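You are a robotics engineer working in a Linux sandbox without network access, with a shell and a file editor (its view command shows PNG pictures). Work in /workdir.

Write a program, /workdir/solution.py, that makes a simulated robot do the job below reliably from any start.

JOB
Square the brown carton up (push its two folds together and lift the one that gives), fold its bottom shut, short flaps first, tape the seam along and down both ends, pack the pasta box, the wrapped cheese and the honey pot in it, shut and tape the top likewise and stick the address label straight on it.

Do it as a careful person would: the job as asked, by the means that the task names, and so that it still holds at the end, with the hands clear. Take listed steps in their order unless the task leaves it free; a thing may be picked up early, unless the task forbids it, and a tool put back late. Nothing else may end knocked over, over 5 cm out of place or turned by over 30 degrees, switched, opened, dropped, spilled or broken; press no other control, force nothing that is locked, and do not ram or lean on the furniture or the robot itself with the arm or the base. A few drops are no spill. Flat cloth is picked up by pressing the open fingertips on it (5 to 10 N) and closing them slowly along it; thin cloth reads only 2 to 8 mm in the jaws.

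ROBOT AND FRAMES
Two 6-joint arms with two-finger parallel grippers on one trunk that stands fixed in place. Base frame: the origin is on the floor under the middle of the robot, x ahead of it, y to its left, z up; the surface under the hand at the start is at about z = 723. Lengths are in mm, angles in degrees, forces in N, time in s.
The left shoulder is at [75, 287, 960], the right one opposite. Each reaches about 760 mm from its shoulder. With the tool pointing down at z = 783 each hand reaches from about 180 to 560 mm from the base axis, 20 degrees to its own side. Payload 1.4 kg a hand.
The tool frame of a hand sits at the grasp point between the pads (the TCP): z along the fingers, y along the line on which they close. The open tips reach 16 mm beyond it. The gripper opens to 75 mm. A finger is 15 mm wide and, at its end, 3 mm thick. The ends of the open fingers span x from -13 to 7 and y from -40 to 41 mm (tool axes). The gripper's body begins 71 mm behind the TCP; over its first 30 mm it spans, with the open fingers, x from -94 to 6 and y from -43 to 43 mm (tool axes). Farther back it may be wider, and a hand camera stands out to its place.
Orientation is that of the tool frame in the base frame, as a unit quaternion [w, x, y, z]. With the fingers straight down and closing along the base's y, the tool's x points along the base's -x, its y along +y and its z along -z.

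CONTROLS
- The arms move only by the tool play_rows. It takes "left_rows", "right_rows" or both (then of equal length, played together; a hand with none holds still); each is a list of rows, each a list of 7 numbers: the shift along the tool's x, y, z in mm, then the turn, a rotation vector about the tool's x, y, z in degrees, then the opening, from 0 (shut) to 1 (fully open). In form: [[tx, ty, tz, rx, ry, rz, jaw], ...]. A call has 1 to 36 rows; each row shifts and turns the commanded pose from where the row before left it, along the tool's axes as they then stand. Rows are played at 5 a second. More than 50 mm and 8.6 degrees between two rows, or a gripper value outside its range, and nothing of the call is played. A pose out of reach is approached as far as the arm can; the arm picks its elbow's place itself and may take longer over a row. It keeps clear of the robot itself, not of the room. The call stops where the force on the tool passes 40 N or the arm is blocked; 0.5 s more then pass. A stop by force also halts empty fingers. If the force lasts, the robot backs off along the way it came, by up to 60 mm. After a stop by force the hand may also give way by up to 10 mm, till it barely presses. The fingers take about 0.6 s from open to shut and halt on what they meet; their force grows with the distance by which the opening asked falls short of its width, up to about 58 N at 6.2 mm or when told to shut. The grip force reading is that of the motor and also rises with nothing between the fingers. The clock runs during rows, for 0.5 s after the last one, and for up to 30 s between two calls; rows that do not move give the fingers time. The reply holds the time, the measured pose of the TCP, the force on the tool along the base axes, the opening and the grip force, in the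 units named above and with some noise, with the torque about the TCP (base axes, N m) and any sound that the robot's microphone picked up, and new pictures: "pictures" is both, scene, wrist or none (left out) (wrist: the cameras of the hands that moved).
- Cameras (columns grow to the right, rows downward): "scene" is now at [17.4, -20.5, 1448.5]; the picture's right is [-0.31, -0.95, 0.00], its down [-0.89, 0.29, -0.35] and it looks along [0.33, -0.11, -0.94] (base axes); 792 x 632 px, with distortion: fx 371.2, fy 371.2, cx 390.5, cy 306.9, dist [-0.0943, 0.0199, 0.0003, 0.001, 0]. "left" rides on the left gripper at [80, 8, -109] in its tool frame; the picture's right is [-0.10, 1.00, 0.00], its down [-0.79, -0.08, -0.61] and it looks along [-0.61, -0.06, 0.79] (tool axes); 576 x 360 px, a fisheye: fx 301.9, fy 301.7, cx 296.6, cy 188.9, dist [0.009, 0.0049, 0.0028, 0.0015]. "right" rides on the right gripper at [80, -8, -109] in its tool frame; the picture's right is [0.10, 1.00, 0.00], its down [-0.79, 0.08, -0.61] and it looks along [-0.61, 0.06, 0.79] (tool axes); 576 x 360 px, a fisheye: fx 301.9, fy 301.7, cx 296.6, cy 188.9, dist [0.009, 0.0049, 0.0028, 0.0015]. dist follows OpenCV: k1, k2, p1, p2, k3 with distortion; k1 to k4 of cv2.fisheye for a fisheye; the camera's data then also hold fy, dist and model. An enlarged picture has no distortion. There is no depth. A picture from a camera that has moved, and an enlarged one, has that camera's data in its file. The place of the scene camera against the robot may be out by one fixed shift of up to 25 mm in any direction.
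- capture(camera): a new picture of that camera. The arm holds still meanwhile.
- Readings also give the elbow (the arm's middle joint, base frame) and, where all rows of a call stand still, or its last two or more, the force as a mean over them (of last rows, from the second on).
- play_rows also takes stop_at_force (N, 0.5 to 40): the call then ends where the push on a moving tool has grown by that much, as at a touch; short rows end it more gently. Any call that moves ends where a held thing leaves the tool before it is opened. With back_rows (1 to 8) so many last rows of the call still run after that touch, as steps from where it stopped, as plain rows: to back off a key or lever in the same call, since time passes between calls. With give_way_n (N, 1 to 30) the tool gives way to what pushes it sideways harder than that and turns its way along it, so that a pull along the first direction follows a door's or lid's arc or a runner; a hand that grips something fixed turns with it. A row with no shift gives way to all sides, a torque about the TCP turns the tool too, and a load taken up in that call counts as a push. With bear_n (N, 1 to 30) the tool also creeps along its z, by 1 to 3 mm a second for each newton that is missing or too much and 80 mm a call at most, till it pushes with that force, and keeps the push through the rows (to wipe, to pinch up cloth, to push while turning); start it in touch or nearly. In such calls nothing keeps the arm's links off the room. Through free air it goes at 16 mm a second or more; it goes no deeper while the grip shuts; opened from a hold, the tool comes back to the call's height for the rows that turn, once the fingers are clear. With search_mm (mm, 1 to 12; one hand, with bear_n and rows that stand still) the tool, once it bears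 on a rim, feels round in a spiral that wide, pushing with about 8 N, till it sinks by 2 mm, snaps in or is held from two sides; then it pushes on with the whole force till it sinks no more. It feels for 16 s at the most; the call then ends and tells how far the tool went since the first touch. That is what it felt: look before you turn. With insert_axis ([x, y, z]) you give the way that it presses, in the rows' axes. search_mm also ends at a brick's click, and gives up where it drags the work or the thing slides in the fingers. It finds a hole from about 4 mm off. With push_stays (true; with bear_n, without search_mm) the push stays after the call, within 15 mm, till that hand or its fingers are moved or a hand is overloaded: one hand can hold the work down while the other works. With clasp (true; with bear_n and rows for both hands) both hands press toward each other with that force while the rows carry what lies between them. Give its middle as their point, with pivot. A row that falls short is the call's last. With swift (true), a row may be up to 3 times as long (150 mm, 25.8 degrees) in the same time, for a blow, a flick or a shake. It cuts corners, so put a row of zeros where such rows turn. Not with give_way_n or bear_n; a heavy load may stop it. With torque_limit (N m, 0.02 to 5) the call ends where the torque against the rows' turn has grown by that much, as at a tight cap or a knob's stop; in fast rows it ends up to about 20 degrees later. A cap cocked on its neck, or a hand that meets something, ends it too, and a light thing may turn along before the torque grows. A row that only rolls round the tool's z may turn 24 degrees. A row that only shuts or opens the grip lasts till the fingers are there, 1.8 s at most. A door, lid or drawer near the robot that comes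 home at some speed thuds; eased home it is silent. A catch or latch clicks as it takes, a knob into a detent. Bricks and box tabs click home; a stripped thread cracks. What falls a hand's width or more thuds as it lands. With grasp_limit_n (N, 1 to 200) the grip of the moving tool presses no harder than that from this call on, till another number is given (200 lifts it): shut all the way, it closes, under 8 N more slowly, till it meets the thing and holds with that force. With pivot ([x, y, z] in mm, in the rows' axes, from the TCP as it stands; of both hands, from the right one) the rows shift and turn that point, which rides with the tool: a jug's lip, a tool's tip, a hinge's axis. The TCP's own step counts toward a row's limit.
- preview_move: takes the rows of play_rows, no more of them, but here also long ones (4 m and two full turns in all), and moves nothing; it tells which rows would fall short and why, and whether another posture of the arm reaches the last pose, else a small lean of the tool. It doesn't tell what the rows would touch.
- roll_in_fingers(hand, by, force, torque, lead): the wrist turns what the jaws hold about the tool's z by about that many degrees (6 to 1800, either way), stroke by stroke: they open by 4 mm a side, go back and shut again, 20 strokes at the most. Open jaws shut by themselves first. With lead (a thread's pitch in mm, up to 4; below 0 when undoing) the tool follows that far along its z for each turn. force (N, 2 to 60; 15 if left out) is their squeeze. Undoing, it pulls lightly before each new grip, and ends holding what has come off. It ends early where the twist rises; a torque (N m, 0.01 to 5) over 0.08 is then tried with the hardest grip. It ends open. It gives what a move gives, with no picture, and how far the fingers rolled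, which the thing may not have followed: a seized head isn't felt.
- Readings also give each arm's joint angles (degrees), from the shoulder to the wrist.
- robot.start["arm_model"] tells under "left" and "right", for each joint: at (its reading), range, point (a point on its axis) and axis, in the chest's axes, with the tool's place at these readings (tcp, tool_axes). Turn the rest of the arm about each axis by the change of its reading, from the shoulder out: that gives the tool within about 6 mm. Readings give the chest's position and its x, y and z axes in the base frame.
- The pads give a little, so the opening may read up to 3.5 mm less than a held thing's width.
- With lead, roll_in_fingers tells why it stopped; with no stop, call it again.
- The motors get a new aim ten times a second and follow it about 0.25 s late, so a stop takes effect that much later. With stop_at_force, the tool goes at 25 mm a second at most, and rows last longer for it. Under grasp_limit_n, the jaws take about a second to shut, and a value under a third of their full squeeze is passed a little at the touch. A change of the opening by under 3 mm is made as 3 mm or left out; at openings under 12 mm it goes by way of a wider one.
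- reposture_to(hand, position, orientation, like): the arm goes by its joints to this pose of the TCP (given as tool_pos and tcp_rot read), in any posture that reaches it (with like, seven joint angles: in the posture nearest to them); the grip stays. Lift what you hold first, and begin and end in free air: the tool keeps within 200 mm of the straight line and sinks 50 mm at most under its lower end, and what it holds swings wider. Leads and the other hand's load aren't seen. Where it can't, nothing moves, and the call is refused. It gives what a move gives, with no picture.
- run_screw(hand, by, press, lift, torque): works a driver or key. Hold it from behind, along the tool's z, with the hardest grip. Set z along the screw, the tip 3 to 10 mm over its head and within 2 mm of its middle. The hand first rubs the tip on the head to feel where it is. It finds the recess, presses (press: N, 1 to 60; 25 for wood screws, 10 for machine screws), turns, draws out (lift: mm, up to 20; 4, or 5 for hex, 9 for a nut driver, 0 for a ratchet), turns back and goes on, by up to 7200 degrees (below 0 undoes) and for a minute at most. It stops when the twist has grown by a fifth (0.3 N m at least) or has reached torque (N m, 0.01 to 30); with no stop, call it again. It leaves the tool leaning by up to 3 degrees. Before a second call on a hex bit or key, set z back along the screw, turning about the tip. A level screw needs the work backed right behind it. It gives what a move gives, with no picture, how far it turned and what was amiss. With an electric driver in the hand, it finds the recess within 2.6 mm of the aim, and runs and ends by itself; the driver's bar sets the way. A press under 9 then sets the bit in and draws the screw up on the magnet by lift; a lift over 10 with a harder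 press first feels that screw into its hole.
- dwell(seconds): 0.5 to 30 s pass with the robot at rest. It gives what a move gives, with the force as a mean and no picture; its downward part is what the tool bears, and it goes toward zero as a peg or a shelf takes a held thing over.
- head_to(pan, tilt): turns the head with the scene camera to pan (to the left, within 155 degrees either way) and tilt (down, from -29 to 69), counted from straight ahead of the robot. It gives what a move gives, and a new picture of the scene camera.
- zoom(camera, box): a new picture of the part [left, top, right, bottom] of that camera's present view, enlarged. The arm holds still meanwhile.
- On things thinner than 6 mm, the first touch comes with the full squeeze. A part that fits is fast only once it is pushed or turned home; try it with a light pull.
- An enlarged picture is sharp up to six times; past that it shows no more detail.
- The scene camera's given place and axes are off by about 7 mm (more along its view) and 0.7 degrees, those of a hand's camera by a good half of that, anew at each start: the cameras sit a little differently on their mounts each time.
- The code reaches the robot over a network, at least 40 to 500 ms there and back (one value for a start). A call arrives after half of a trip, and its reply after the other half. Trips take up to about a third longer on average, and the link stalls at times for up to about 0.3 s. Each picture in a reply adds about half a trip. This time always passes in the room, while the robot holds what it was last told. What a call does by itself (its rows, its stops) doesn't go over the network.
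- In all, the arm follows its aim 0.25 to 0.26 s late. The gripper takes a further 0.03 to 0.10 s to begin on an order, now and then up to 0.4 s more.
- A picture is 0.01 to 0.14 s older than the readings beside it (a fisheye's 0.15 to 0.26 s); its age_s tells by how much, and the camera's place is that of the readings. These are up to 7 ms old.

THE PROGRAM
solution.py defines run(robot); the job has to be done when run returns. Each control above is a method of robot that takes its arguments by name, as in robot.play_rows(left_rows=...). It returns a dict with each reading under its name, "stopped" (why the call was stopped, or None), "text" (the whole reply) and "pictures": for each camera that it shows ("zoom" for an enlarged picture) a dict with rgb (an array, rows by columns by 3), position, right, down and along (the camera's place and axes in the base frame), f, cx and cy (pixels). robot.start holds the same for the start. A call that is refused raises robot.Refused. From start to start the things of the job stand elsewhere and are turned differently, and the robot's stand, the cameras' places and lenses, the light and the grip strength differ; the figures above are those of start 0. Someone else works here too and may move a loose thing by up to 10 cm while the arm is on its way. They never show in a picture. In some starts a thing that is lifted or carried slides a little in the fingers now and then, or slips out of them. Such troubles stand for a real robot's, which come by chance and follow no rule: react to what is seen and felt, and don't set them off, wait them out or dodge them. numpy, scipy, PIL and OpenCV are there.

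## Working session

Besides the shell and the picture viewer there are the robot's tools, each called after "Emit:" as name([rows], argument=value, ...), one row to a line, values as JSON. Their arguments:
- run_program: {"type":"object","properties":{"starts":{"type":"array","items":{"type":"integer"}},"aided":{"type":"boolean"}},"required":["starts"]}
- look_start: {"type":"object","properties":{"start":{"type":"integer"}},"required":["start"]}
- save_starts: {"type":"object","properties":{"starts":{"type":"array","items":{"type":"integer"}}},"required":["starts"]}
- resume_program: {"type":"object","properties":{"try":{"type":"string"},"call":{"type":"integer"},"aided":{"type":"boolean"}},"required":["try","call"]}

Start 0 reads:
clock: 0.0
left_tool_pos: [262.1, 82.0, 1018.5]
left_tcp_rot: [0.004, 0.005, 1.0, -0.001]
left_ft_force: [-0.7, -0.4, 0.3]
left_wrist_torque: [0.02, -0.03, 0.01]
left_finger_gap: 75.1
left_finger_force: 0.1
left_joint angles: [41.7, 12.8, 0.0, 81.5, 85.3, 90.2, 41.2]
left_elbow: [119.2, 248.0, 1217.1]
right_tool_pos: [314.8, -113.2, 985.0]
right_tcp_rot: [0.002, -0.003, 1.0, 0.004]
right_ft_force: [-0.3, -0.8, 1.0]
right_wrist_torque: [-0.01, -0.02, 0.01]
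right_finger_gap: 75.1
right_finger_force: 0.0
right_joint angles: [31.9, 17.4, 0.0, 83.4, 78.8, 89.7, 31.5]
right_elbow: [144.0, -248.0, 1211.9]
chest position: [-0.1, -0.0, 960.0]
chest axes: [[1.0, -0.0004, 0.0], [0.0004, 1.0, 0.0], [0.0, 0.0, 1.0]]
head pan, tilt: [-17.9, 69.5]
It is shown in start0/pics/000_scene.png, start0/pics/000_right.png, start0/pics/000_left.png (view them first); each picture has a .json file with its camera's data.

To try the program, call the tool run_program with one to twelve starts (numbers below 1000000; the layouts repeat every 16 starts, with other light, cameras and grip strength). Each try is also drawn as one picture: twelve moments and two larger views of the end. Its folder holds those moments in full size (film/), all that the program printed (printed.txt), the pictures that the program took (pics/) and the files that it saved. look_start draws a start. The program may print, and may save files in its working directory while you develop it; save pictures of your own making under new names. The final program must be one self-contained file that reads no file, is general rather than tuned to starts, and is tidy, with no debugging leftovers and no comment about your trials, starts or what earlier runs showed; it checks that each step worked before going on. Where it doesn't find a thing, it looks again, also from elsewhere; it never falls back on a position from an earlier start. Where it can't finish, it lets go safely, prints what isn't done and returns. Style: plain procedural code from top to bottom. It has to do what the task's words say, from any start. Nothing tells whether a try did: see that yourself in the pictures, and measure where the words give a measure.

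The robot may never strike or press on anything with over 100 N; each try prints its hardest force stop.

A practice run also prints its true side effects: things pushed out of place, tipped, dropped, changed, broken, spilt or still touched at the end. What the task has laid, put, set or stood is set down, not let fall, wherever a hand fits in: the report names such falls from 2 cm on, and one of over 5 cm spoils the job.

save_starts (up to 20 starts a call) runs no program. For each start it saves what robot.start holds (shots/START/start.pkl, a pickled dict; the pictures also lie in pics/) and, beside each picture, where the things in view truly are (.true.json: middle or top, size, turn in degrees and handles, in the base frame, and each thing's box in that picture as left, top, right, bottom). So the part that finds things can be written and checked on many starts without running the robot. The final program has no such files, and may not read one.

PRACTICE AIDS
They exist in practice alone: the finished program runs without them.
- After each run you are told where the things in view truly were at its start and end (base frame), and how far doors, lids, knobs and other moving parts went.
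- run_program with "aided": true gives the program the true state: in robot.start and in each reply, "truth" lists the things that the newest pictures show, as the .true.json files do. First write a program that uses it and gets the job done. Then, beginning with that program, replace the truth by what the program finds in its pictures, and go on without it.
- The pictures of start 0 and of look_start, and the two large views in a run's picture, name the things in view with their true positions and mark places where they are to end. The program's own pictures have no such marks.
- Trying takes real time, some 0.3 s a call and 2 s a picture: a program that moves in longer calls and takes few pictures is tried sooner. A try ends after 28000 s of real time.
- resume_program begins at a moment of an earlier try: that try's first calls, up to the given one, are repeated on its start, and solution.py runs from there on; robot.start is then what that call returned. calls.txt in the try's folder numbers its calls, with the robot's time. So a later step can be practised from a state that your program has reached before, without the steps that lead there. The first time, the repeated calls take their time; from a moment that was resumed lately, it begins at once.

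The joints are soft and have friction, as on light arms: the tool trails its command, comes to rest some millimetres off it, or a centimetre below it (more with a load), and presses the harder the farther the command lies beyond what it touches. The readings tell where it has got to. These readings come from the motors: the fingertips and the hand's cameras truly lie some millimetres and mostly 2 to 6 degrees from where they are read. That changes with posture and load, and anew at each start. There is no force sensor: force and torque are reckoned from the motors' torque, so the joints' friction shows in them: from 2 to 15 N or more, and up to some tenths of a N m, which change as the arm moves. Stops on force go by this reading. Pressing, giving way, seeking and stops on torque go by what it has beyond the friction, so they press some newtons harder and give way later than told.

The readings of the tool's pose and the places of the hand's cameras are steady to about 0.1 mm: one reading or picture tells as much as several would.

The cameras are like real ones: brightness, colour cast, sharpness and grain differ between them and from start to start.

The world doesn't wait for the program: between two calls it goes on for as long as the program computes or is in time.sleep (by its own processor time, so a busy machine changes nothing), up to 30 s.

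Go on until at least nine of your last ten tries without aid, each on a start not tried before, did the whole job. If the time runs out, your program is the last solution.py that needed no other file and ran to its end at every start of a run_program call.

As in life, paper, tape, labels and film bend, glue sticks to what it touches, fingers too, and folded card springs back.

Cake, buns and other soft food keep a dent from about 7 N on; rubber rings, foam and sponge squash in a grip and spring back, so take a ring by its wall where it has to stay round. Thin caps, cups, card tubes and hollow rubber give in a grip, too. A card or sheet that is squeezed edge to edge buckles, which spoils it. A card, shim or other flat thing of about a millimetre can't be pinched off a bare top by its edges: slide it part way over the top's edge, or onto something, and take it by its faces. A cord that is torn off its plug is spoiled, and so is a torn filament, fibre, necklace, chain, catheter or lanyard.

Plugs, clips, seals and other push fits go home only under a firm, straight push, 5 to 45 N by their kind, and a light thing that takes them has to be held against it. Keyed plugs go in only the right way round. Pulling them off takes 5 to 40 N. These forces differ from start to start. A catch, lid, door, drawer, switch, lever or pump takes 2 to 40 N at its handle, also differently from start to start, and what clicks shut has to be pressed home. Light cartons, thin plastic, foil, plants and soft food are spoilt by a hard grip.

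```bash
cd /workdir; ls -laR . | head -50; cat start0/pics/*.json; nproc; free -g; python3 -V
```

```text
.:
total 16
drwxr-xr-x  4 agent agent 4096 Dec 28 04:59 .
drwxr-xr-x 22 root  root  4096 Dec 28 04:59 ..
drwxr-xr-x  2 agent agent 4096 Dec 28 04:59 pics
drwxr-xr-x  3 agent agent 4096 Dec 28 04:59 start0

./pics:
total 8
drwxr-xr-x 2 agent agent 4096 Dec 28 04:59 .
drwxr-xr-x 4 agent agent 4096 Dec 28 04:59 ..

./start0:
total 12
drwxr-xr-x 3 agent agent 4096 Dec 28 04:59 .
drwxr-xr-x 4 agent agent 4096 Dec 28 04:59 ..
drwxr-xr-x 2 agent agent 4096 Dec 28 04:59 pics

./start0/pics:
total 1304
drwxr-xr-x 2 agent agent   4096 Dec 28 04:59 .
drwxr-xr-x 3 agent agent   4096 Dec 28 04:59 ..
-rw-r--r-- 1 agent agent    270 Jan  1  1970 000_left.json
-rw-r--r-- 1 agent agent 266829 Jan  1  1970 000_left.png
-rw-r--r-- 1 agent agent    271 Jan  1  1970 000_right.json
-rw-r--r-- 1 agent agent 307815 Jan  1  1970 000_right.png
-rw-r--r-- 1 agent agent    269 Jan  1  1970 000_scene.json
-rw-r--r-- 1 agent agent 729110 Jan  1  1970 000_scene.png
{"position": [181.6, 90.2, 1127.9], "right": [0.1084, 0.9941, -0.002], "down": [0.7811, -0.0838, 0.6189], "along": [0.6151, -0.0686, -0.7855], "f": 301.9, "cx": 296.6, "cy": 188.9, "fy": 301.7, "dist": [0.009, 0.0049, 0.0028, 0.0015], "model": "fisheye", "age_s": 0.234}{"position": [234.4, -122.5, 1094.3], "right": [-0.1028, 0.9947, 0.0075], "down": [0.7837, 0.0763, 0.6164], "along": [0.6126, 0.0692, -0.7874], "f": 301.9, "cx": 296.6, "cy": 188.9, "fy": 301.7, "dist": [0.009, 0.0049, 0.0028, 0.0015], "model": "fisheye", "age_s": 0.215}{"position": [17.4, -20.5, 1448.5], "right": [-0.3073, -0.9516, 0.0], "down": [-0.891, 0.2878, -0.351], "along": [0.334, -0.1079, -0.9364], "f": 371.2, "cx": 390.5, "cy": 306.9, "fy": 371.2, "dist": [-0.0943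, 0.0199, 0.0003, 0.001, 0], "model": "radial", "age_s": 0.12}2
               total        used        free      shared  buff/cache   available
Mem:               3           0           3           0           0           3
Swap:              0           0           0
Python 3.13.15
```

View /workdir/start0/pics/000_scene.png

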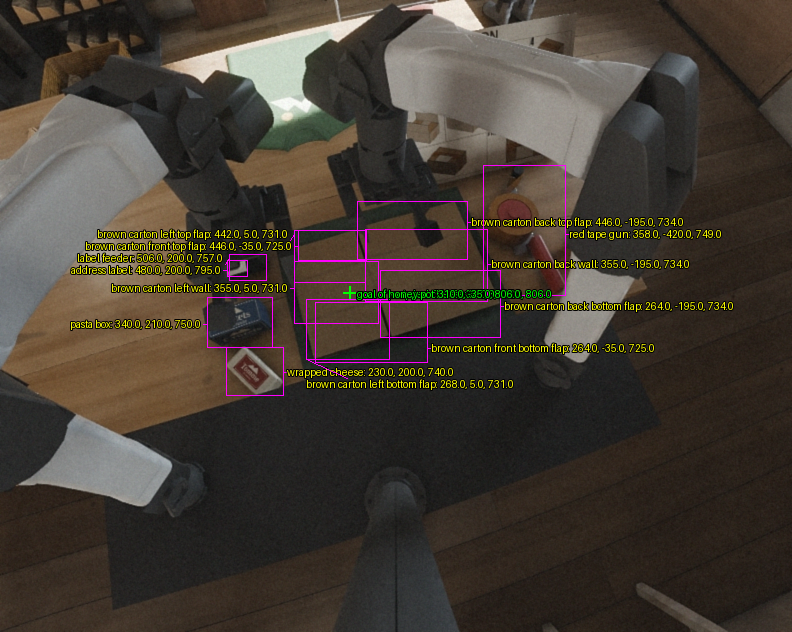

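View /workdir/start0/pics/000_right.png

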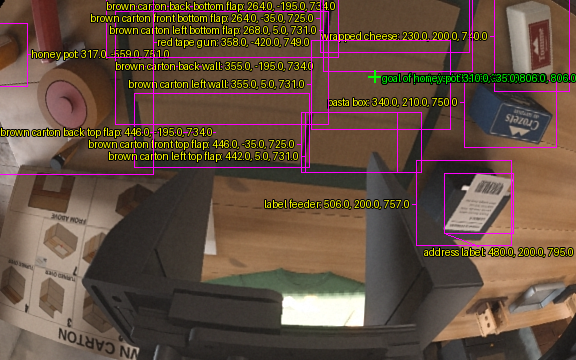

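View /workdir/start0/pics/000_left.png

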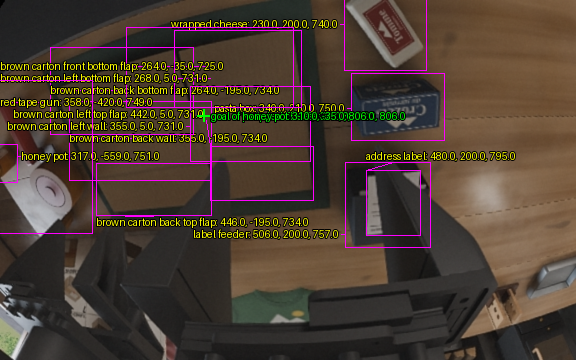

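Emit:
save_starts(starts=[0,1,2,3,4,5,6,7,8,9,10,11,12,13,14,15])

```text
shots/0: start.pkl, pics/000_scene.true.json, pics/000_right.true.json, pics/000_left.true.json
shots/1: start.pkl, pics/000_scene.true.json, pics/000_right.true.json, pics/000_left.true.json
shots/2: start.pkl, pics/000_scene.true.json, pics/000_right.true.json, pics/000_left.true.json
shots/3: start.pkl, pics/000_scene.true.json, pics/000_right.true.json, pics/000_left.true.json
shots/4: start.pkl, pics/000_scene.true.json, pics/000_right.true.json, pics/000_left.true.json
shots/5: start.pkl, pics/000_scene.true.json, pics/000_right.true.json, pics/000_left.true.json
shots/6: start.pkl, pics/000_scene.true.json, pics/000_right.true.json, pics/000_left.true.json
shots/7: start.pkl, pics/000_scene.true.json, pics/000_right.true.json, pics/000_left.true.json
shots/8: start.pkl, pics/000_scene.true.json, pics/000_right.true.json, pics/000_left.true.json
shots/9: start.pkl, pics/000_scene.true.json, pics/000_right.true.json, pics/000_left.true.json
shots/10: start.pkl, pics/000_scene.true.json, pics/000_right.true.json, pics/000_left.true.json
shots/11: start.pkl, pics/000_scene.true.json, pics/000_right.true.json, pics/000_left.true.json
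shots/12: start.pkl, pics/000_scene.true.json, pics/000_right.true.json, pics/000_left.true.json
shots/13: start.pkl, pics/000_scene.true.json, pics/000_right.true.json, pics/000_left.true.json
shots/14: start.pkl, pics/000_scene.true.json, pics/000_right.true.json, pics/000_left.true.json
shots/15: start.pkl, pics/000_scene.true.json, pics/000_right.true.json, pics/000_left.true.json
```

Emit:
look_start(start=1)

```text
clock: 0.0
left_tool_pos: [305.8, 139.1, 979.1]
left_tcp_rot: [0.004, 0.004, 1.0, 0.001]
left_ft_force: [-0.8, 0.0, -1.3]
left_wrist_torque: [0.0, -0.01, -0.03]
left_finger_gap: 75.0
left_finger_force: 0.0
left_joint angles: [29.2, 12.6, 0.0, 90.7, 76.3, 90.3, 28.8]
left_elbow: [128.1, 262.0, 1218.2]
right_tool_pos: [314.9, -116.7, 954.9]
right_tcp_rot: [0.004, -0.004, 1.0, 0.001]
right_ft_force: [-1.4, -0.6, -1.1]
right_wrist_torque: [0.0, 0.01, 0.01]
right_finger_gap: 75.0
right_finger_force: 0.0
right_joint angles: [31.7, 17.0, 0.0, 90.6, 71.9, 90.2, 31.1]
right_elbow: [142.1, -249.0, 1212.0]
chest position: [0.1, 0.1, 960.0]
chest axes: [[1.0, -0.0004, 0.0], [0.0004, 1.0, 0.0], [0.0, 0.0, 1.0]]
head pan, tilt: [-11.2, 60.0]
pictures: runs/002_start1/pics/000_scene.png, runs/002_start1/pics/000_right.png, runs/002_start1/pics/000_left.png
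```

```bash
cd /workdir; ls -R shots/0 runs; python3 -c "
import json
for c in ['scene','right','left']:
    d=json.load(open(f'shots/0/pics/000_{c}.true.json'))
    print(c)
    if isinstance(d,list):
        for e in d: print(e)
    else: print(json.dumps(d,indent=0))
"
python3 -c "
import pickle
d=pickle.load(open('/workdir/shots/0/start.pkl','rb'))
for k,v in d.items():
    if k=='pictures':
        for c,p in v.items(): print(c,{a:(b if a!='rgb' else b.shape) for a,b in p.items()})
    else: print(k,':',v)
"; pip list 2>/dev/null
```

```text
runs:
002_start1

runs/002_start1:
pics

runs/002_start1/pics:
000_left.json
000_left.png
000_right.json
000_right.png
000_scene.json
000_scene.png

shots/0:
pics
start.pkl

shots/0/pics:
000_left.json
000_left.png
000_left.true.json
000_right.json
000_right.png
000_right.true.json
000_scene.json
000_scene.png
000_scene.true.json
scene
{
"time_s": 0.0,
"things": [
{
"name": "pasta box",
"centre": [
340.0,
210.0,
750.0
],
"size": [
110.0,
52.0,
60.0
],
"yaw": -87.0,
"tilt": 0,
"foot_top_z": [
720.0,
780.0
],
"box": [
207,
297,
272,
347
]
},
{
"name": "brown carton inside",
"top": [
310.0,
-35.0,
806.0
],
"size": [
228.0,
148.0
],
"yaw": -90.0
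},
{
"name": "wrapped cheese",
"centre": [
230.0,
200.0,
740.0
],
"size": [
100.0,
50.0,
40.0
],
"yaw": -147.0,
"tilt": 0,
"foot_top_z": [
720.0,
760.0
],
"box": [
226,
347,
283,
395
]
},
{
"name": "honey pot",
"centre": [
317.0,
-559.0,
751.0
],
"size": [
52.0,
52.0,
63.0
],
"yaw": -86.0,
"tilt": 0,
"foot_top_z": [
720.0,
783.0
]
},
{
"name": "address label",
"centre": [
480.0,
200.0,
795.0
],
"size": [
76.0,
114.0,
0.0
],
"yaw": -90.0,
"tilt": 0,
"foot_top_z": [
794.0,
796.0
],
"box": [
227,
260,
247,
276
]
},
{
"name": "brown carton back wall",
"centre": [
355.0,
-195.0,
734.0
],
"moves": "turns",
"axis": [
-1.0,
0.0,
0.0
],
"pivot": [
355.0,
-315.0,
732.0
],
"now": 178.0,
"shut_open": [
90.0,
0.0
],
"box": [
365,
229,
487,
301
]
},
{
"name": "brown carton back bottom flap",
"centre": [
264.0,
-195.0,
734.0
],
"handles": [
[
231.0,
-234.0,
734.0
]
],
"moves": "turns",
"axis": [
0.0,
-1.0,
0.0
],
"pivot": [
304.0,
-195.0,
734.0
],
"now": 0.0,
"shut_open": [
90.0,
0.0
],
"box": [
380,
270,
500,
337
]
},
{
"name": "brown carton front bottom flap",
"centre": [
264.0,
-35.0,
725.0
],
"handles": [
[
231.0,
4.0,
725.0
]
],
"moves": "turns",
"axis": [
0.0,
1.0,
0.0
],
"pivot": [
304.0,
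-35.0,
725.0
],
"now": 0.0,
"shut_open": [
90.0,
0.0
],
"box": [
315,
302,
427,
362
]
},
{
"name": "brown carton left wall",
"centre": [
355.0,
5.0,
731.0
],
"moves": "turns",
"axis": [
-1.0,
0.0,
0.0
],
"pivot": [
355.0,
-75.0,
732.0
],
"now": 2.0,
"shut_open": [
90.0,
0.0
],
"box": [
294,
261,
378,
323
]
},
{
"name": "brown carton left bottom flap",
"centre": [
268.0,
5.0,
731.0
],
"handles": [
[
235.0,
-21.0,
732.0
]
],
"moves": "turns",
"axis": [
0.0,
-1.0,
0.03
],
"pivot": [
308.0,
5.0,
731.0
],
"now": 0.0,
"shut_open": [
90.0,
0.0
],
"box": [
306,
299,
389,
359
]
},
{
"name": "brown carton back top flap",
"centre": [
446.0,
-195.0,
734.0
],
"handles": [
[
479.0,
-195.0,
734.0
]
],
"moves": "turns",
"axis": [
0.0,
1.0,
0.0
],
"pivot": [
406.0,
-195.0,
734.0
],
"now": 0.0,
"shut_open": [
90.0,
0.0
],
"box": [
357,
201,
467,
259
]
},
{
"name": "brown carton front top flap",
"centre": [
446.0,
-35.0,
725.0
],
"handles": [
[
479.0,
-35.0,
725.0
]
],
"moves": "turns",
"axis": [
0.0,
-1.0,
0.0
],
"pivot": [
406.0,
-35.0,
725.0
],
"now": 0.0,
"shut_open": [
90.0,
0.0
],
"box": [
298,
230,
366,
260
]
},
{
"name": "brown carton left top flap",
"centre": [
442.0,
5.0,
731.0
],
"handles": [
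[
475.0,
5.0,
731.0
]
],
"moves": "turns",
"axis": [
0.0,
1.0,
-0.03
],
"pivot": [
402.0,
5.0,
731.0
],
"now": 0.0,
"shut_open": [
90.0,
0.0
],
"box": [
294,
230,
365,
282
]
},
{
"name": "label feeder",
"centre": [
506.0,
200.0,
757.0
],
"size": [
120.0,
118.0,
75.0
],
"yaw": -90.0,
"tilt": 0,
"foot_top_z": [
720.0,
795.0
],
"box": [
229,
254,
266,
280
]
},
{
"name": "red tape gun",
"centre": [
358.0,
-420.0,
749.0
],
"size": [
307.0,
125.0,
58.0
],
"yaw": 0.0,
"tilt": 0,
"foot_top_z": [
720.0,
778.0
],
"handles": [
[
265.0,
-437.0,
749.0
]
],
"box": [
483,
165,
565,
295
]
}
]
}
right
{
"time_s": 0.0,
"things": [
{
"name": "pasta box",
"centre": [
340.0,
210.0,
750.0
],
"size": [
110.0,
52.0,
60.0
],
"yaw": -87.0,
"tilt": 0,
"foot_top_z": [
720.0,
780.0
],
"box": [
464,
80,
556,
147
]
},
{
"name": "brown carton inside",
"top": [
310.0,
-35.0,
806.0
],
"size": [
228.0,
148.0
],
"yaw": -90.0
},
{
"name": "wrapped cheese",
"centre": [
230.0,
200.0,
740.0
],
"size": [
100.0,
50.0,
40.0
],
"yaw": -147.0,
"tilt": 0,
"foot_top_z": [
720.0,
760.0
],
"box": [
494,
-13,
569,
91
]
},
{
"name": "honey pot",
"centre": [
317.0,
-559.0,
751.0
],
"size": [
52.0,
52.0,
63.0
],
"yaw": -86.0,
"tilt": 0,
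"foot_top_z": [
720.0,
783.0
],
"box": [
-36,
23,
27,
86
]
},
{
"name": "address label",
"centre": [
480.0,
200.0,
795.0
],
"size": [
76.0,
114.0,
0.0
],
"yaw": -90.0,
"tilt": 0,
"foot_top_z": [
794.0,
796.0
],
"box": [
444,
173,
513,
233
]
},
{
"name": "brown carton back wall",
"centre": [
355.0,
-195.0,
734.0
],
"moves": "turns",
"axis": [
-1.0,
0.0,
0.0
],
"pivot": [
355.0,
-315.0,
732.0
],
"now": 178.0,
"shut_open": [
90.0,
0.0
],
"box": [
115,
11,
328,
124
]
},
{
"name": "brown carton back bottom flap",
"centre": [
264.0,
-195.0,
734.0
],
"handles": [
[
231.0,
-234.0,
734.0
]
],
"moves": "turns",
"axis": [
0.0,
-1.0,
0.0
],
"pivot": [
304.0,
-195.0,
734.0
],
"now": 0.0,
"shut_open": [
90.0,
0.0
],
"box": [
106,
-57,
338,
57
]
},
{
"name": "brown carton front bottom flap",
"centre": [
264.0,
-35.0,
725.0
],
"handles": [
[
231.0,
4.0,
725.0
]
],
"moves": "turns",
"axis": [
0.0,
1.0,
0.0
],
"pivot": [
304.0,
-35.0,
725.0
],
"now": 0.0,
"shut_open": [
90.0,
0.0
],
"box": [
320,
-30,
469,
52
]
},
{
"name": "brown carton left wall",
"centre": [
355.0,
5.0,
731.0
],
"moves": "turns",
"axis": [
-1.0,
0.0,
0.0
],
"pivot": [
355.0,
-75.0,
732.0
],
"now": 2.0,
"shut_open": [
90.0,
0.0
],
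"box": [
311,
40,
450,
129
]
},
{
"name": "brown carton left bottom flap",
"centre": [
268.0,
5.0,
731.0
],
"handles": [
[
235.0,
-21.0,
732.0
]
],
"moves": "turns",
"axis": [
0.0,
-1.0,
0.03
],
"pivot": [
308.0,
5.0,
731.0
],
"now": 0.0,
"shut_open": [
90.0,
0.0
],
"box": [
323,
-26,
472,
71
]
},
{
"name": "brown carton back top flap",
"centre": [
446.0,
-195.0,
734.0
],
"handles": [
[
479.0,
-195.0,
734.0
]
],
"moves": "turns",
"axis": [
0.0,
1.0,
0.0
],
"pivot": [
406.0,
-195.0,
734.0
],
"now": 0.0,
"shut_open": [
90.0,
0.0
],
"box": [
134,
93,
309,
167
]
},
{
"name": "brown carton front top flap",
"centre": [
446.0,
-35.0,
725.0
],
"handles": [
[
479.0,
-35.0,
725.0
]
],
"moves": "turns",
"axis": [
0.0,
-1.0,
0.0
],
"pivot": [
406.0,
-35.0,
725.0
],
"now": 0.0,
"shut_open": [
90.0,
0.0
],
"box": [
301,
112,
397,
172
]
},
{
"name": "brown carton left top flap",
"centre": [
442.0,
5.0,
731.0
],
"handles": [
[
475.0,
5.0,
731.0
]
],
"moves": "turns",
"axis": [
0.0,
1.0,
-0.03
],
"pivot": [
402.0,
5.0,
731.0
],
"now": 0.0,
"shut_open": [
90.0,
0.0
],
"box": [
305,
112,
421,
172
]
},
{
"name": "label feeder",
"centre": [
506.0,
200.0,
757.0
],
"size": [
120.0,
118.0,
75.0
],
"yaw": -90.0,
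"tilt": 0,
"foot_top_z": [
720.0,
795.0
],
"box": [
416,
160,
511,
245
]
},
{
"name": "red tape gun",
"centre": [
358.0,
-420.0,
749.0
],
"size": [
307.0,
125.0,
58.0
],
"yaw": 0.0,
"tilt": 0,
"foot_top_z": [
720.0,
778.0
],
"handles": [
[
265.0,
-437.0,
749.0
]
],
"box": [
-15,
-77,
153,
174
]
}
]
}
left
{
"time_s": 0.0,
"things": [
{
"name": "pasta box",
"centre": [
340.0,
210.0,
750.0
],
"size": [
110.0,
52.0,
60.0
],
"yaw": -87.0,
"tilt": 0,
"foot_top_z": [
720.0,
780.0
],
"box": [
351,
73,
444,
140
]
},
{
"name": "brown carton inside",
"top": [
310.0,
-35.0,
806.0
],
"size": [
228.0,
148.0
],
"yaw": -90.0
},
{
"name": "wrapped cheese",
"centre": [
230.0,
200.0,
740.0
],
"size": [
100.0,
50.0,
40.0
],
"yaw": -147.0,
"tilt": 0,
"foot_top_z": [
720.0,
760.0
],
"box": [
344,
-19,
426,
70
]
},
{
"name": "honey pot",
"centre": [
317.0,
-559.0,
751.0
],
"size": [
52.0,
52.0,
63.0
],
"yaw": -86.0,
"tilt": 0,
"foot_top_z": [
720.0,
783.0
],
"box": [
-17,
144,
17,
182
]
},
{
"name": "address label",
"centre": [
480.0,
200.0,
795.0
],
"size": [
76.0,
114.0,
0.0
],
"yaw": -90.0,
"tilt": 0,
"foot_top_z": [
794.0,
796.0
],
"box": [
366,
170,
420,
235
]
},
{
"name": "brown carton back wall",
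"centre": [
355.0,
-195.0,
734.0
],
"moves": "turns",
"axis": [
-1.0,
0.0,
0.0
],
"pivot": [
355.0,
-315.0,
732.0
],
"now": 178.0,
"shut_open": [
90.0,
0.0
],
"box": [
69,
101,
211,
180
]
},
{
"name": "brown carton back bottom flap",
"centre": [
264.0,
-195.0,
734.0
],
"handles": [
[
231.0,
-234.0,
734.0
]
],
"moves": "turns",
"axis": [
0.0,
-1.0,
0.0
],
"pivot": [
304.0,
-195.0,
734.0
],
"now": 0.0,
"shut_open": [
90.0,
0.0
],
"box": [
50,
47,
193,
134
]
},
{
"name": "brown carton front bottom flap",
"centre": [
264.0,
-35.0,
725.0
],
"handles": [
[
231.0,
4.0,
725.0
]
],
"moves": "turns",
"axis": [
0.0,
1.0,
0.0
],
"pivot": [
304.0,
-35.0,
725.0
],
"now": 0.0,
"shut_open": [
90.0,
0.0
],
"box": [
126,
27,
293,
107
]
},
{
"name": "brown carton left wall",
"centre": [
355.0,
5.0,
731.0
],
"moves": "turns",
"axis": [
-1.0,
0.0,
0.0
],
"pivot": [
355.0,
-75.0,
732.0
],
"now": 2.0,
"shut_open": [
90.0,
0.0
],
"box": [
190,
86,
310,
161
]
},
{
"name": "brown carton left bottom flap",
"centre": [
268.0,
5.0,
731.0
],
"handles": [
[
235.0,
-21.0,
732.0
]
],
"moves": "turns",
"axis": [
0.0,
-1.0,
0.03
],
"pivot": [
308.0,
5.0,
731.0
],
"now": 0.0,
"shut_open": [
90.0,
0.0
],
"box": [
174,
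30,
301,
107
]
},
{
"name": "brown carton back top flap",
"centre": [
446.0,
-195.0,
734.0
],
"handles": [
[
479.0,
-195.0,
734.0
]
],
"moves": "turns",
"axis": [
0.0,
1.0,
0.0
],
"pivot": [
406.0,
-195.0,
734.0
],
"now": 0.0,
"shut_open": [
90.0,
0.0
],
"box": [
96,
163,
211,
215
]
},
{
"name": "brown carton front top flap",
"centre": [
446.0,
-35.0,
725.0
],
"handles": [
[
479.0,
-35.0,
725.0
]
],
"moves": "turns",
"axis": [
0.0,
-1.0,
0.0
],
"pivot": [
406.0,
-35.0,
725.0
],
"now": 0.0,
"shut_open": [
90.0,
0.0
]
},
{
"name": "brown carton left top flap",
"centre": [
442.0,
5.0,
731.0
],
"handles": [
[
475.0,
5.0,
731.0
]
],
"moves": "turns",
"axis": [
0.0,
1.0,
-0.03
],
"pivot": [
402.0,
5.0,
731.0
],
"now": 0.0,
"shut_open": [
90.0,
0.0
],
"box": [
210,
146,
313,
200
]
},
{
"name": "label feeder",
"centre": [
506.0,
200.0,
757.0
],
"size": [
120.0,
118.0,
75.0
],
"yaw": -90.0,
"tilt": 0,
"foot_top_z": [
720.0,
795.0
],
"box": [
345,
162,
430,
247
]
},
{
"name": "red tape gun",
"centre": [
358.0,
-420.0,
749.0
],
"size": [
307.0,
125.0,
58.0
],
"yaw": 0.0,
"tilt": 0,
"foot_top_z": [
720.0,
778.0
],
"handles": [
[
265.0,
-437.0,
749.0
]
],
"box": [
-6,
80,
92,
233
]
}
]
}
stopped : None
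text : clock: 0.0
left_tool_pos: [262.1, 82.0, 1018.5]
left_tcp_rot: [0.004, 0.005, 1.0, -0.001]
left_ft_force: [-0.7, -0.4, 0.3]
left_wrist_torque: [0.02, -0.03, 0.01]
left_finger_gap: 75.1
left_finger_force: 0.1
left_joint angles: [41.7, 12.8, 0.0, 81.5, 85.3, 90.2, 41.2]
left_elbow: [119.2, 248.0, 1217.1]
right_tool_pos: [314.8, -113.2, 985.0]
right_tcp_rot: [0.002, -0.003, 1.0, 0.004]
right_ft_force: [-0.3, -0.8, 1.0]
right_wrist_torque: [-0.01, -0.02, 0.01]
right_finger_gap: 75.1
right_finger_force: 0.0
right_joint angles: [31.9, 17.4, 0.0, 83.4, 78.8, 89.7, 31.5]
right_elbow: [144.0, -248.0, 1211.9]
chest position: [-0.1, -0.0, 960.0]
chest axes: [[1.0, -0.0004, 0.0], [0.0004, 1.0, 0.0], [0.0, 0.0, 1.0]]
head pan, tilt: [-17.9, 69.5]
clock : 0.0
left_tool_pos : [262.1, 82.0, 1018.5]
left_tcp_rot : [0.004, 0.005, 1.0, -0.001]
left_ft_force : [-0.7, -0.4, 0.3]
left_wrist_torque : [0.02, -0.03, 0.01]
left_finger_gap : 75.1
left_finger_force : 0.1
left_joint angles : [41.7, 12.8, 0.0, 81.5, 85.3, 90.2, 41.2]
left_elbow : [119.2, 248.0, 1217.1]
right_tool_pos : [314.8, -113.2, 985.0]
right_tcp_rot : [0.002, -0.003, 1.0, 0.004]
right_ft_force : [-0.3, -0.8, 1.0]
right_wrist_torque : [-0.01, -0.02, 0.01]
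right_finger_gap : 75.1
right_finger_force : 0.0
right_joint angles : [31.9, 17.4, 0.0, 83.4, 78.8, 89.7, 31.5]
right_elbow : [144.0, -248.0, 1211.9]
chest position : [-0.1, -0.0, 960.0]
chest axes : [[1.0, -0.0004, 0.0], [0.0004, 1.0, 0.0], [0.0, 0.0, 1.0]]
head pan, tilt : [-17.9, 69.5]
scene {'position': array([  17.4,  -20.5, 1448.5]), 'right': array([-0.3073, -0.9516,  0.    ]), 'down': array([-0.891 ,  0.2878, -0.351 ]), 'along': array([ 0.334 , -0.1079, -0.9364]), 'f': 371.2, 'cx': 390.5, 'cy': 306.9, 'fy': 371.2, 'dist': array([-0.0943,  0.0199,  0.0003,  0.001 ,  0.    ]), 'model': 'radial', 'age_s': 0.12, 'rgb': (632, 792, 3)}
right {'position': array([ 234.4, -122.5, 1094.3]), 'right': array([-0.1028,  0.9947,  0.0075]), 'down': array([0.7837, 0.0763, 0.6164]), 'along': array([ 0.6126,  0.0692, -0.7874]), 'f': 301.9, 'cx': 296.6, 'cy': 188.9, 'fy': 301.7, 'dist': array([0.009 , 0.0049, 0.0028, 0.0015]), 'model': 'fisheye', 'age_s': 0.215, 'rgb': (360, 576, 3)}
left {'position': array([ 181.6,   90.2, 1127.9]), 'right': array([ 0.1084,  0.9941, -0.002 ]), 'down': array([ 0.7811, -0.0838,  0.6189]), 'along': array([ 0.6151, -0.0686, -0.7855]), 'f': 301.9, 'cx': 296.6, 'cy': 188.9, 'fy': 301.7, 'dist': array([0.009 , 0.0049, 0.0028, 0.0015]), 'model': 'fisheye', 'age_s': 0.234, 'rgb': (360, 576, 3)}
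arm_model : {'left': {'at': [41.69, 12.79, 0.0, 81.46, 85.33, 90.18, 41.15], 'range': [[-148.0, 173.0], [-88.0, 118.0], [0.0, 0.0], [2.0, 175.0], [-88.0, 88.0], [2.0, 178.0], [-118.0, 118.0]], 'point': [[60.0, 300.0, -40.9], [74.9, 286.7, 0.0], [74.9, 286.7, 0.0], [118.6, 247.8, 257.4], [304.4, 82.4, 299.1], [334.3, 55.7, 225.4], [305.0, 81.9, 189.8]], 'axis': [[0.0, 0.0, -1.0], [0.665, 0.7468, 0.0], [0.0, 0.0, 0.0], [0.665, 0.7468, 0.0], [0.665, 0.7468, 0.0], [0.7468, -0.665, 0.0073], [-0.0076, 0.0025, 1.0]], 'slides': [False, False, False, False, False, False, False], 'tcp': [262.0, 82.0, 58.5], 'tool_axes': [[-0.9999, 0.0093, -0.0076], [0.0093, 1.0, -0.0024], [0.0076, -0.0025, -1.0]]}, 'right': {'at': [31.93, 17.37, 0.0, 83.4, 78.79, 89.71, 31.54], 'range': [[-148.0, 173.0], [-88.0, 118.0], [0.0, 0.0], [2.0, 175.0], [-88.0, 88.0], [2.0, 178.0], [-118.0, 118.0]], 'point': [[60.0, -300.0, -40.9], [77.0, -289.4, 0.0], [77.0, -289.4, 0.0], [143.8, -247.7, 252.0], [357.6, -114.5, 265.1], [391.6, -93.3, 191.4], [358.2, -113.9, 155.8]], 'axis': [[0.0, 0.0, 1.0], [-0.5289, 0.8487, 0.0], [0.0, 0.0, 0.0], [-0.5289, 0.8487, 0.0], [-0.5289, 0.8487, 0.0], [-0.8487, -0.5289, -0.0077], [0.0039, 0.0084, -1.0]], 'slides': [False, False, False, False, False, False, False], 'tcp': [314.8, -113.1, 24.7], 'tool_axes': [[-1.0, -0.0069, -0.0039], [-0.0069, 0.9999, 0.0084], [0.0039, 0.0084, -1.0]]}}
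```

View /workdir/runs/002_start1/pics/000_scene.png

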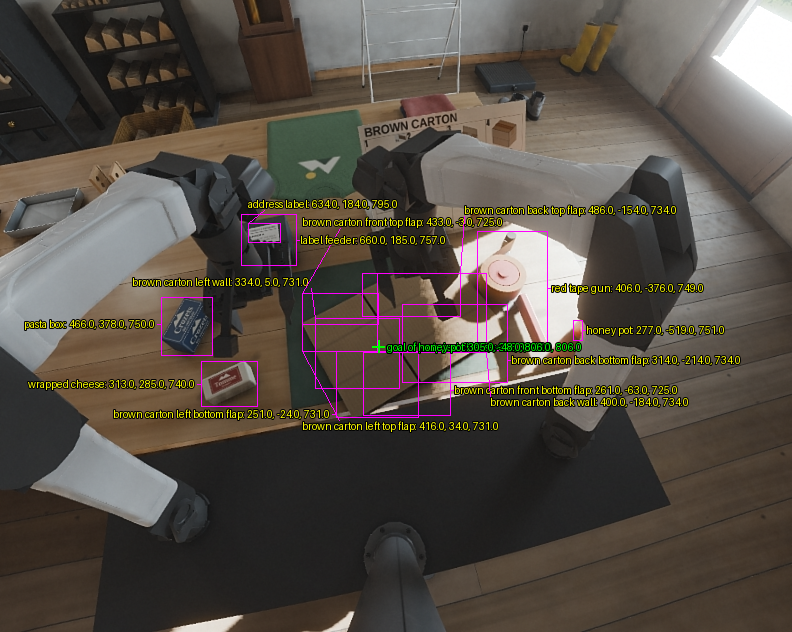

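```bash
cd /workdir; cat > summ.py <<'E'
import json,pickle
for s in range(16):
    T={}
    for c in ['scene','right','left']:
        for e in json.load(open(f'shots/{s}/pics/000_{c}.true.json'))['things']: T[e['name']]=e
    o=f'{s:2d} '
    for n,k in [('brown carton inside','in'),('pasta box','pas'),('wrapped cheese','che'),('honey pot','hon'),('address label','lab'),('red tape gun','gun')]:
        e=T.get(n)
        if e:
            p=e.get('centre',e.get('top'))
            o+=f"{k}({p[0]:.0f},{p[1]:.0f},{p[2]:.0f} y{e['yaw']:.0f}) "
    e=T.get('brown carton back wall'); 
    if e: o+=f"bw({e['centre'][0]:.0f},{e['centre'][1]:.0f}) now{e['now']}"
    print(o)
    print('    ',[(n[:6],T[n].get('size')) for n in ['brown carton inside','pasta box','wrapped cheese','honey pot','address label','red tape gun'] if n in T] if s<4 else '', [n for n in T if not any(w in n for w in ['brown','pasta','cheese','honey','label','red tape'])])
E
python3 summ.py; python3 -c "
from PIL import Image
im=Image.new('RGB',(4*500,4*300))
for s in range(16):
    a=Image.open(f'/workdir/shots/{s}/pics/000_scene.png').crop((110,110,710,470)).resize((500,300))
    im.paste(a,((s%4)*500,(s//4)*300))
im.save('/workdir/pics/mont.png')
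"; python3 -m pip list 2>/dev/null; python3 -c "import cv2,scipy,numpy;print(cv2.__version__,scipy.__version__,numpy.__version__)"
```

```text
 0 in(310,-35,806 y-90) pas(340,210,750 y-87) che(230,200,740 y-147) hon(317,-559,751 y-86) lab(480,200,795 y-90) gun(358,-420,749 y0) bw(355,-195) now178.0
     [('brown ', [228.0, 148.0]), ('pasta ', [110.0, 52.0, 60.0]), ('wrappe', [100.0, 50.0, 40.0]), ('honey ', [52.0, 52.0, 63.0]), ('addres', [76.0, 114.0, 0.0]), ('red ta', [307.0, 125.0, 58.0])] []
 1 in(305,-48,806 y-71) pas(466,378,750 y-25) che(313,285,740 y-74) hon(277,-519,751 y102) lab(634,184,795 y-87) gun(406,-376,749 y0) bw(400,-184) now178.0
     [('brown ', [228.0, 148.0]), ('pasta ', [110.0, 52.0, 60.0]), ('wrappe', [100.0, 50.0, 40.0]), ('honey ', [52.0, 52.0, 63.0]), ('addres', [76.0, 114.0, 0.0]), ('red ta', [307.0, 125.0, 58.0])] []
 2 in(503,112,806 y-116) pas(483,317,750 y14) che(380,429,740 y-72) hon(539,-402,751 y1) lab(729,291,795 y-79) gun(519,-293,749 y-1) bw(474,-52) now178.0
     [('brown ', [228.0, 148.0]), ('pasta ', [110.0, 52.0, 60.0]), ('wrappe', [100.0, 50.0, 40.0]), ('honey ', [52.0, 52.0, 63.0]), ('addres', [76.0, 114.0, 0.0]), ('red ta', [307.0, 125.0, 58.0])] []
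 3 in(462,145,806 y-100) pas(571,416,750 y106) che(368,443,740 y52) hon(415,-389,751 y-172) lab(760,306,795 y-84) gun(524,-251,749 y-4) bw(478,-20) now178.0
     [('brown ', [228.0, 148.0]), ('pasta ', [110.0, 52.0, 60.0]), ('wrappe', [100.0, 50.0, 40.0]), ('honey ', [52.0, 52.0, 63.0]), ('addres', [76.0, 114.0, 0.0]), ('red ta', [307.0, 125.0, 58.0])] []
 4 in(337,-29,806 y-99) pas(370,260,750 y-82) che(320,405,740 y-13) hon(408,-543,751 y-33) lab(562,274,795 y-70) gun(398,-394,749 y9) bw(357,-194) now178.0
      []
 5 in(306,9,806 y-69) pas(386,386,750 y-60) che(281,316,740 y-72) hon(280,-481,751 y53) lab(569,312,795 y-81) gun(411,-343,749 y-4) bw(406,-124) now178.0
      []
 6 in(323,27,806 y-83) pas(402,379,750 y109) che(277,313,740 y-92) hon(313,-483,751 y83) lab(539,347,795 y-113) gun(418,-326,749 y-1) bw(386,-126) now178.0
      []
 7 in(273,11,806 y-84) pas(403,271,750 y16) che(271,322,740 y-164) hon(339,-452,751 y59) lab(564,333,795 y-112) gun(408,-320,749 y0) bw(334,-143) now178.0
      []
 8 in(460,115,806 y-90) pas(392,477,750 y-6) che(414,325,740 y-175) hon(376,-453,751 y50) lab(630,350,795 y-90) gun(509,-270,749 y0) bw(505,-45) now178.0
      []
 9 in(422,156,806 y-81) pas(534,461,750 y21) che(392,469,740 y20) hon(387,-392,751 y-165) lab(647,389,795 y-94) gun(528,-228,749 y1) bw(492,5) now178.0
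      []
10 in(407,114,806 y-91) pas(517,396,750 y133) che(321,364,740 y144) hon(398,-456,751 y46) lab(665,279,795 y-112) gun(443,-330,749 y4) bw(448,-47) now178.0
      []
11 in(380,144,806 y-75) pas(380,426,750 y135) che(404,553,740 y29) hon(355,-373,751 y-99) lab(521,421,795 y-115) gun(400,-229,749 y3) bw(464,1) now178.0
      []
12 in(406,65,806 y-87) pas(507,426,750 y89) che(390,324,740 y-136) hon(480,-476,751 y-87) lab(664,313,795 y-95) gun(489,-322,749 y0) bw(459,-92) now178.0
      []
13 in(410,65,806 y-90) pas(471,286,750 y88) che(341,289,740 y23) hon(375,-431,751 y39) lab(580,300,795 y-90) gun(458,-320,749 y0) bw(455,-95) now178.0
      []
14 in(360,65,806 y-90) pas(424,338,750 y160) che(283,407,740 y38) hon(325,-448,751 y-25) lab(530,300,795 y-90) gun(408,-320,749 y0) bw(405,-95) now178.0
      []
15 in(389,115,806 y-98) pas(294,333,750 y56) che(317,467,740 y-90) hon(435,-445,751 y113) lab(511,359,795 y-82) gun(429,-296,749 y-1) bw(412,-49) now178.0
      []
4.12.0 1.16.1 2.3.5
```

View /workdir/pics/mont.png

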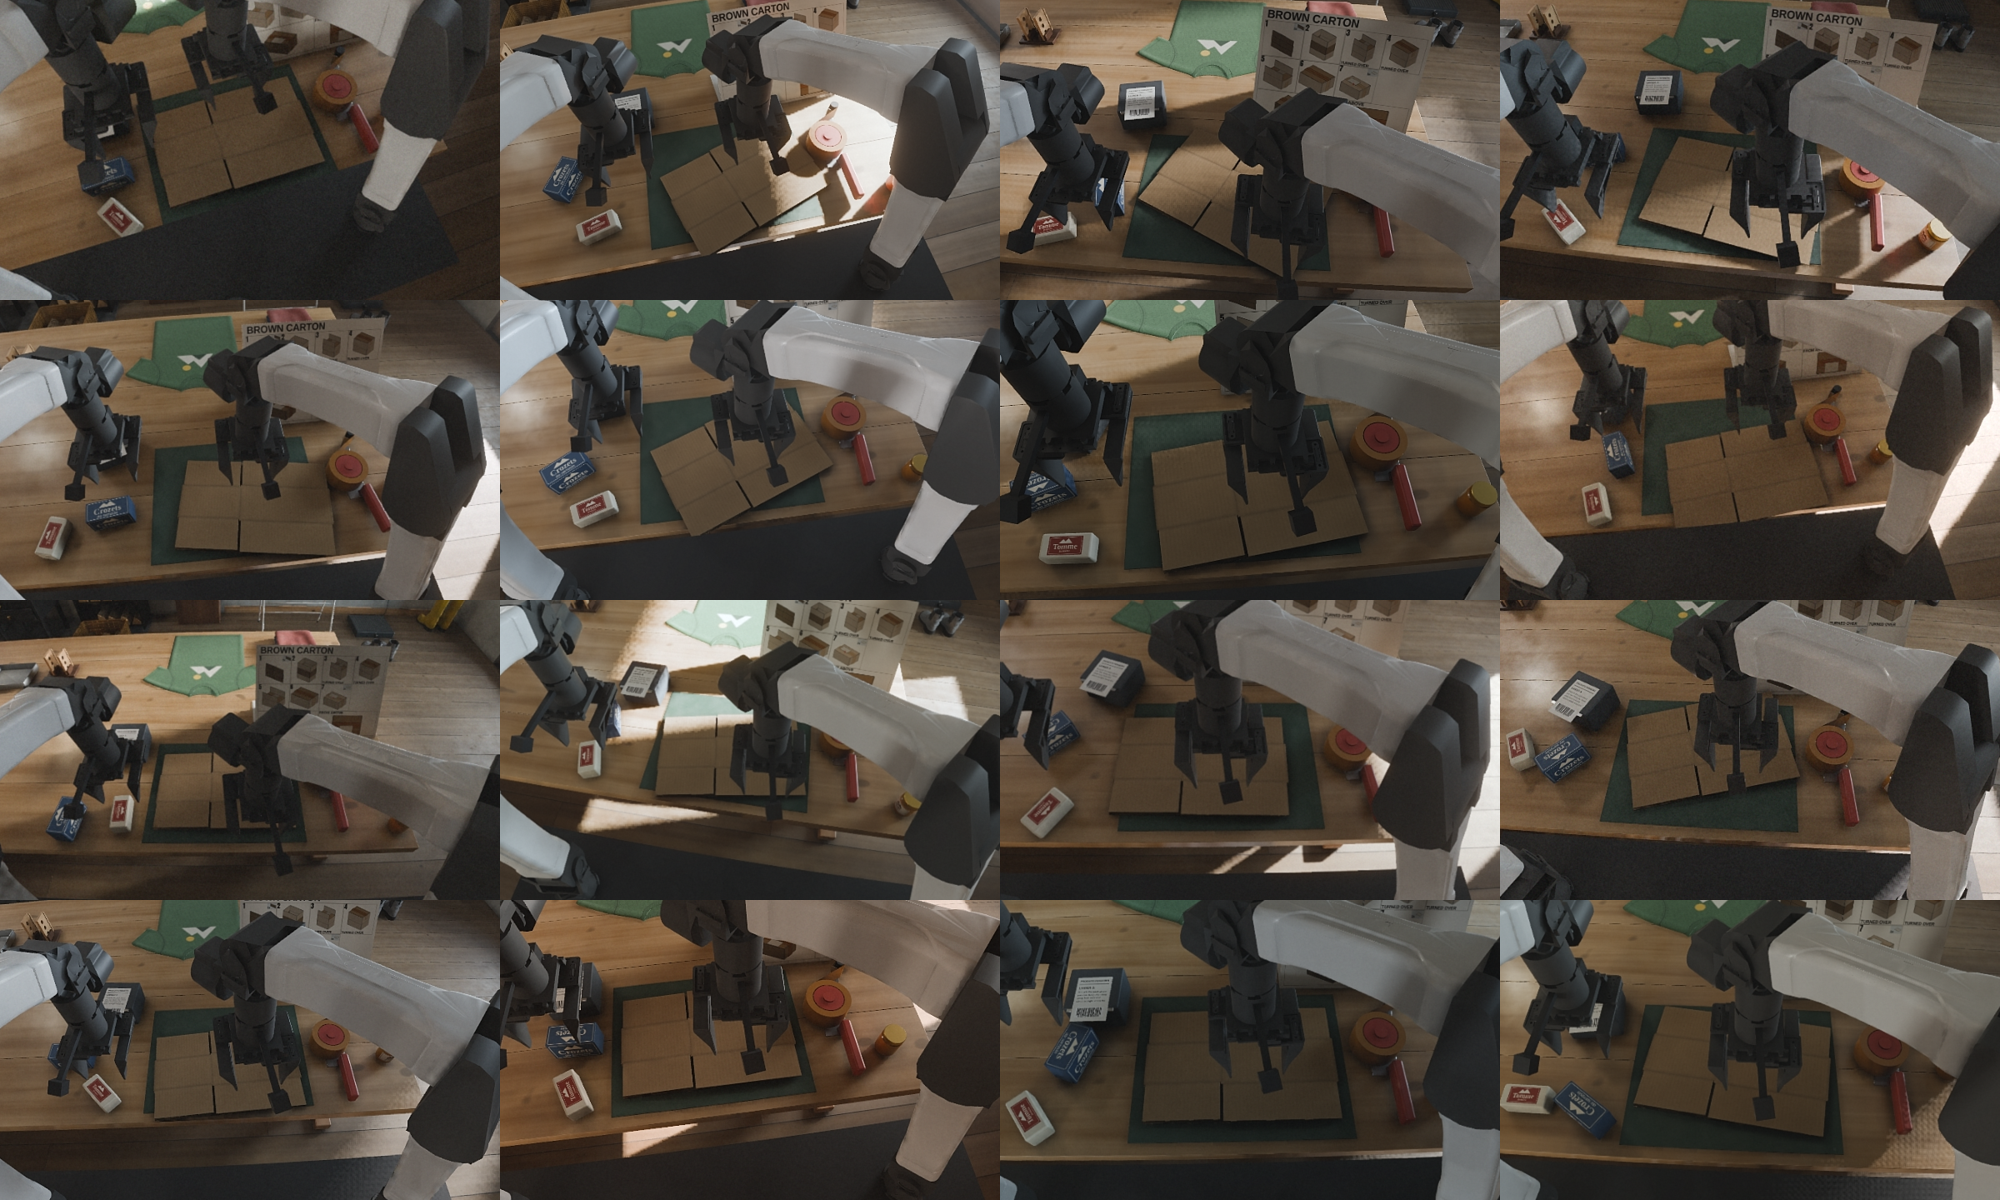

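```bash
cd /workdir; cat > solution.py <<'E'
import numpy as np
from scipy.spatial.transform import Rotation as Rot
def R_of(q): return Rot.from_quat([q[1],q[2],q[3],q[0]]).as_matrix()
def project(c,P):
    d=np.array(P,float)-c['position']; x,y,z=d@c['right'],d@c['down'],d@c['along']
    x/=z;y/=z; r2=x*x+y*y; k=c['dist']; s=1+k[0]*r2+k[1]*r2*r2
    return c['cx']+c['f']*x*s, c['cy']+c['f']*y*s
def run(robot):
    s=robot.start
    T={e['name']:e for e in s['truth']['things']} if isinstance(s['truth'],dict) else {e['name']:e for e in s['truth']}
    print(type(s['truth']),list(T))
    def rows(h,tgt,n):
        R=R_of(s[h+'_tcp_rot']); d=R.T@(np.array(tgt)-np.array(s[h+'_tool_pos']))/n
        return [[*d,0,0,0,1]]*n
    r=robot.play_rows(left_rows=rows('left',[150,560,1000],14),right_rows=rows('right',[150,-560,1000],14))
    print(r['text'])
    r=robot.head_to(pan=0,tilt=55)
    c=r['pictures']['scene']
    def zm(P,w):
        u,v=project(c,P)
        robot.zoom(camera='scene',box=[int(u-w),int(v-w*0.8),int(u+w),int(v+w*0.8)])
    g=np.array(T['red tape gun']['centre'])
    zm(g,85)
    zm(np.array(T['label feeder']['centre']),50)
    zm(np.array(T['brown carton back wall']['centre'])+[0,80,0],130)
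    zm(g+[250,100,130],100)
E
```

```text
(no output)
```

Emit:
run_program(starts=[8], aided=true)

```text
start 8: the program ran to its end; ended at 5 s after 6 calls; force stops 0; side effects: none; picture: runs/003_start8/film.png
truly, at the start (base frame, mm): pasta box middle [392.0, 477.0, 750.0], turned -6.0 degrees; brown carton inside top [460.0, 115.0, 806.0], turned -90.0 degrees; wrapped cheese middle [414.0, 325.0, 740.0], turned -175.0 degrees; honey pot middle [376.0, -453.0, 751.0], turned 50.0 degrees; address label middle [630.0, 350.0, 795.0], turned -90.0 degrees; brown carton left bottom flap middle [418.0, 155.0, 731.0], turned to 0.0 degrees (shut 90.0, open 0.0); brown carton back bottom flap middle [414.0, -45.0, 734.0], turned to 0.0 degrees (shut 90.0, open 0.0); brown carton front bottom flap middle [414.0, 115.0, 725.0], turned to 0.0 degrees (shut 90.0, open 0.0); brown carton left wall middle [505.0, 155.0, 731.0], turned to 2.0 degrees (shut 90.0, open 0.0); brown carton back wall middle [505.0, -45.0, 734.0], turned to 178.0 degrees (shut 90.0, open 0.0); brown carton left top flap middle [592.0, 155.0, 731.0], turned to 0.0 degrees (shut 90.0, open 0.0); brown carton front top flap middle [596.0, 115.0, 725.0], turned to 0.0 degrees (shut 90.0, open 0.0); label feeder middle [656.0, 350.0, 757.0], turned -90.0 degrees; brown carton back top flap middle [596.0, -45.0, 734.0], turned to 0.0 degrees (shut 90.0, open 0.0); red tape gun middle [509.0, -270.0, 749.0], turned 0.0 degrees
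truly, at the end (base frame, mm): pasta box middle [392.0, 477.0, 750.0], turned -6.0 degrees; brown carton inside top [460.0, 115.0, 806.0], turned -90.0 degrees; wrapped cheese middle [414.0, 325.0, 740.0], turned -175.0 degrees; honey pot middle [376.0, -453.0, 751.0], turned 50.0 degrees; address label middle [630.0, 350.0, 795.0], turned -90.0 degrees
truly, parts that move: brown carton left bottom flap turns from 90 (shut) to 0 (open) degrees: 0 at the start, 0 to 0 on the way, 0 at the end; brown carton back bottom flap turns from 90 (shut) to 0 (open) degrees: 0 at the start, 0 to 0 on the way, 0 at the end; brown carton front bottom flap turns from 90 (shut) to 0 (open) degrees: 0 at the start, 0 to 0 on the way, 0 at the end; brown carton left wall turns from 90 (shut) to 0 (open) degrees: 2 at the start, 2 to 2 on the way, 2 at the end; brown carton back wall turns from 90 (shut) to 0 (open) degrees: 178 at the start, 178 to 178 on the way, 178 at the end; brown carton left top flap turns from 90 (shut) to 0 (open) degrees: 0 at the start, 0 to 0 on the way, 0 at the end; brown carton front top flap turns from 90 (shut) to 0 (open) degrees: 0 at the start, 0 to 0 on the way, 0 at the end; brown carton back top flap turns from 90 (shut) to 0 (open) degrees: 0 at the start, 0 to 0 on the way, 0 at the end
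<class 'list'> ['pasta box', 'brown carton inside', 'wrapped cheese', 'honey pot', 'address label', 'brown carton left bottom flap', 'brown carton back bottom flap', 'brown carton front bottom flap', 'brown carton left wall', 'brown carton back wall', 'brown carton left top flap', 'brown carton front top flap', 'label feeder', 'brown carton back top flap', 'red tape gun']
clock: 3.4
left_tool_pos: [149.3, 561.6, 1001.1]
left_tcp_rot: [0.004, -0.007, 1.0, 0.004]
left_ft_force: [-2.3, -4.1, -2.7]
left_wrist_torque: [0.07, -0.02, 0.06]
left_finger_gap: 75.1
left_finger_force: 0.0
left_joint angles: [-63.1, 4.4, 0.0, 95.2, 79.8, 89.9, -62.3]
left_elbow: [77.9, 335.8, 1223.1]
right_tool_pos: [153.5, -560.0, 1000.8]
right_tcp_rot: [0.005, 0.007, 1.0, -0.004]
right_ft_force: [-2.8, 4.1, -2.7]
right_wrist_torque: [-0.06, 0.01, -0.04]
right_finger_gap: 75.1
right_finger_force: 0.1
right_joint angles: [-62.4, 4.4, 0.0, 95.2, 79.7, 89.8, -61.6]
right_elbow: [79.0, -336.1, 1222.9]
left joints allow a turn about the tool's z of: [50.0, -190.0]
right joints allow a turn about the tool's z of: [190.0, -50.0]
chest position: [0.0, 0.0, 960.0]
chest axes: [[1.0, 0.0, 0.0], [0.0, 1.0, 0.0], [0.0, 0.0, 1.0]]
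head pan, tilt: [-0.3, 54.1]
```

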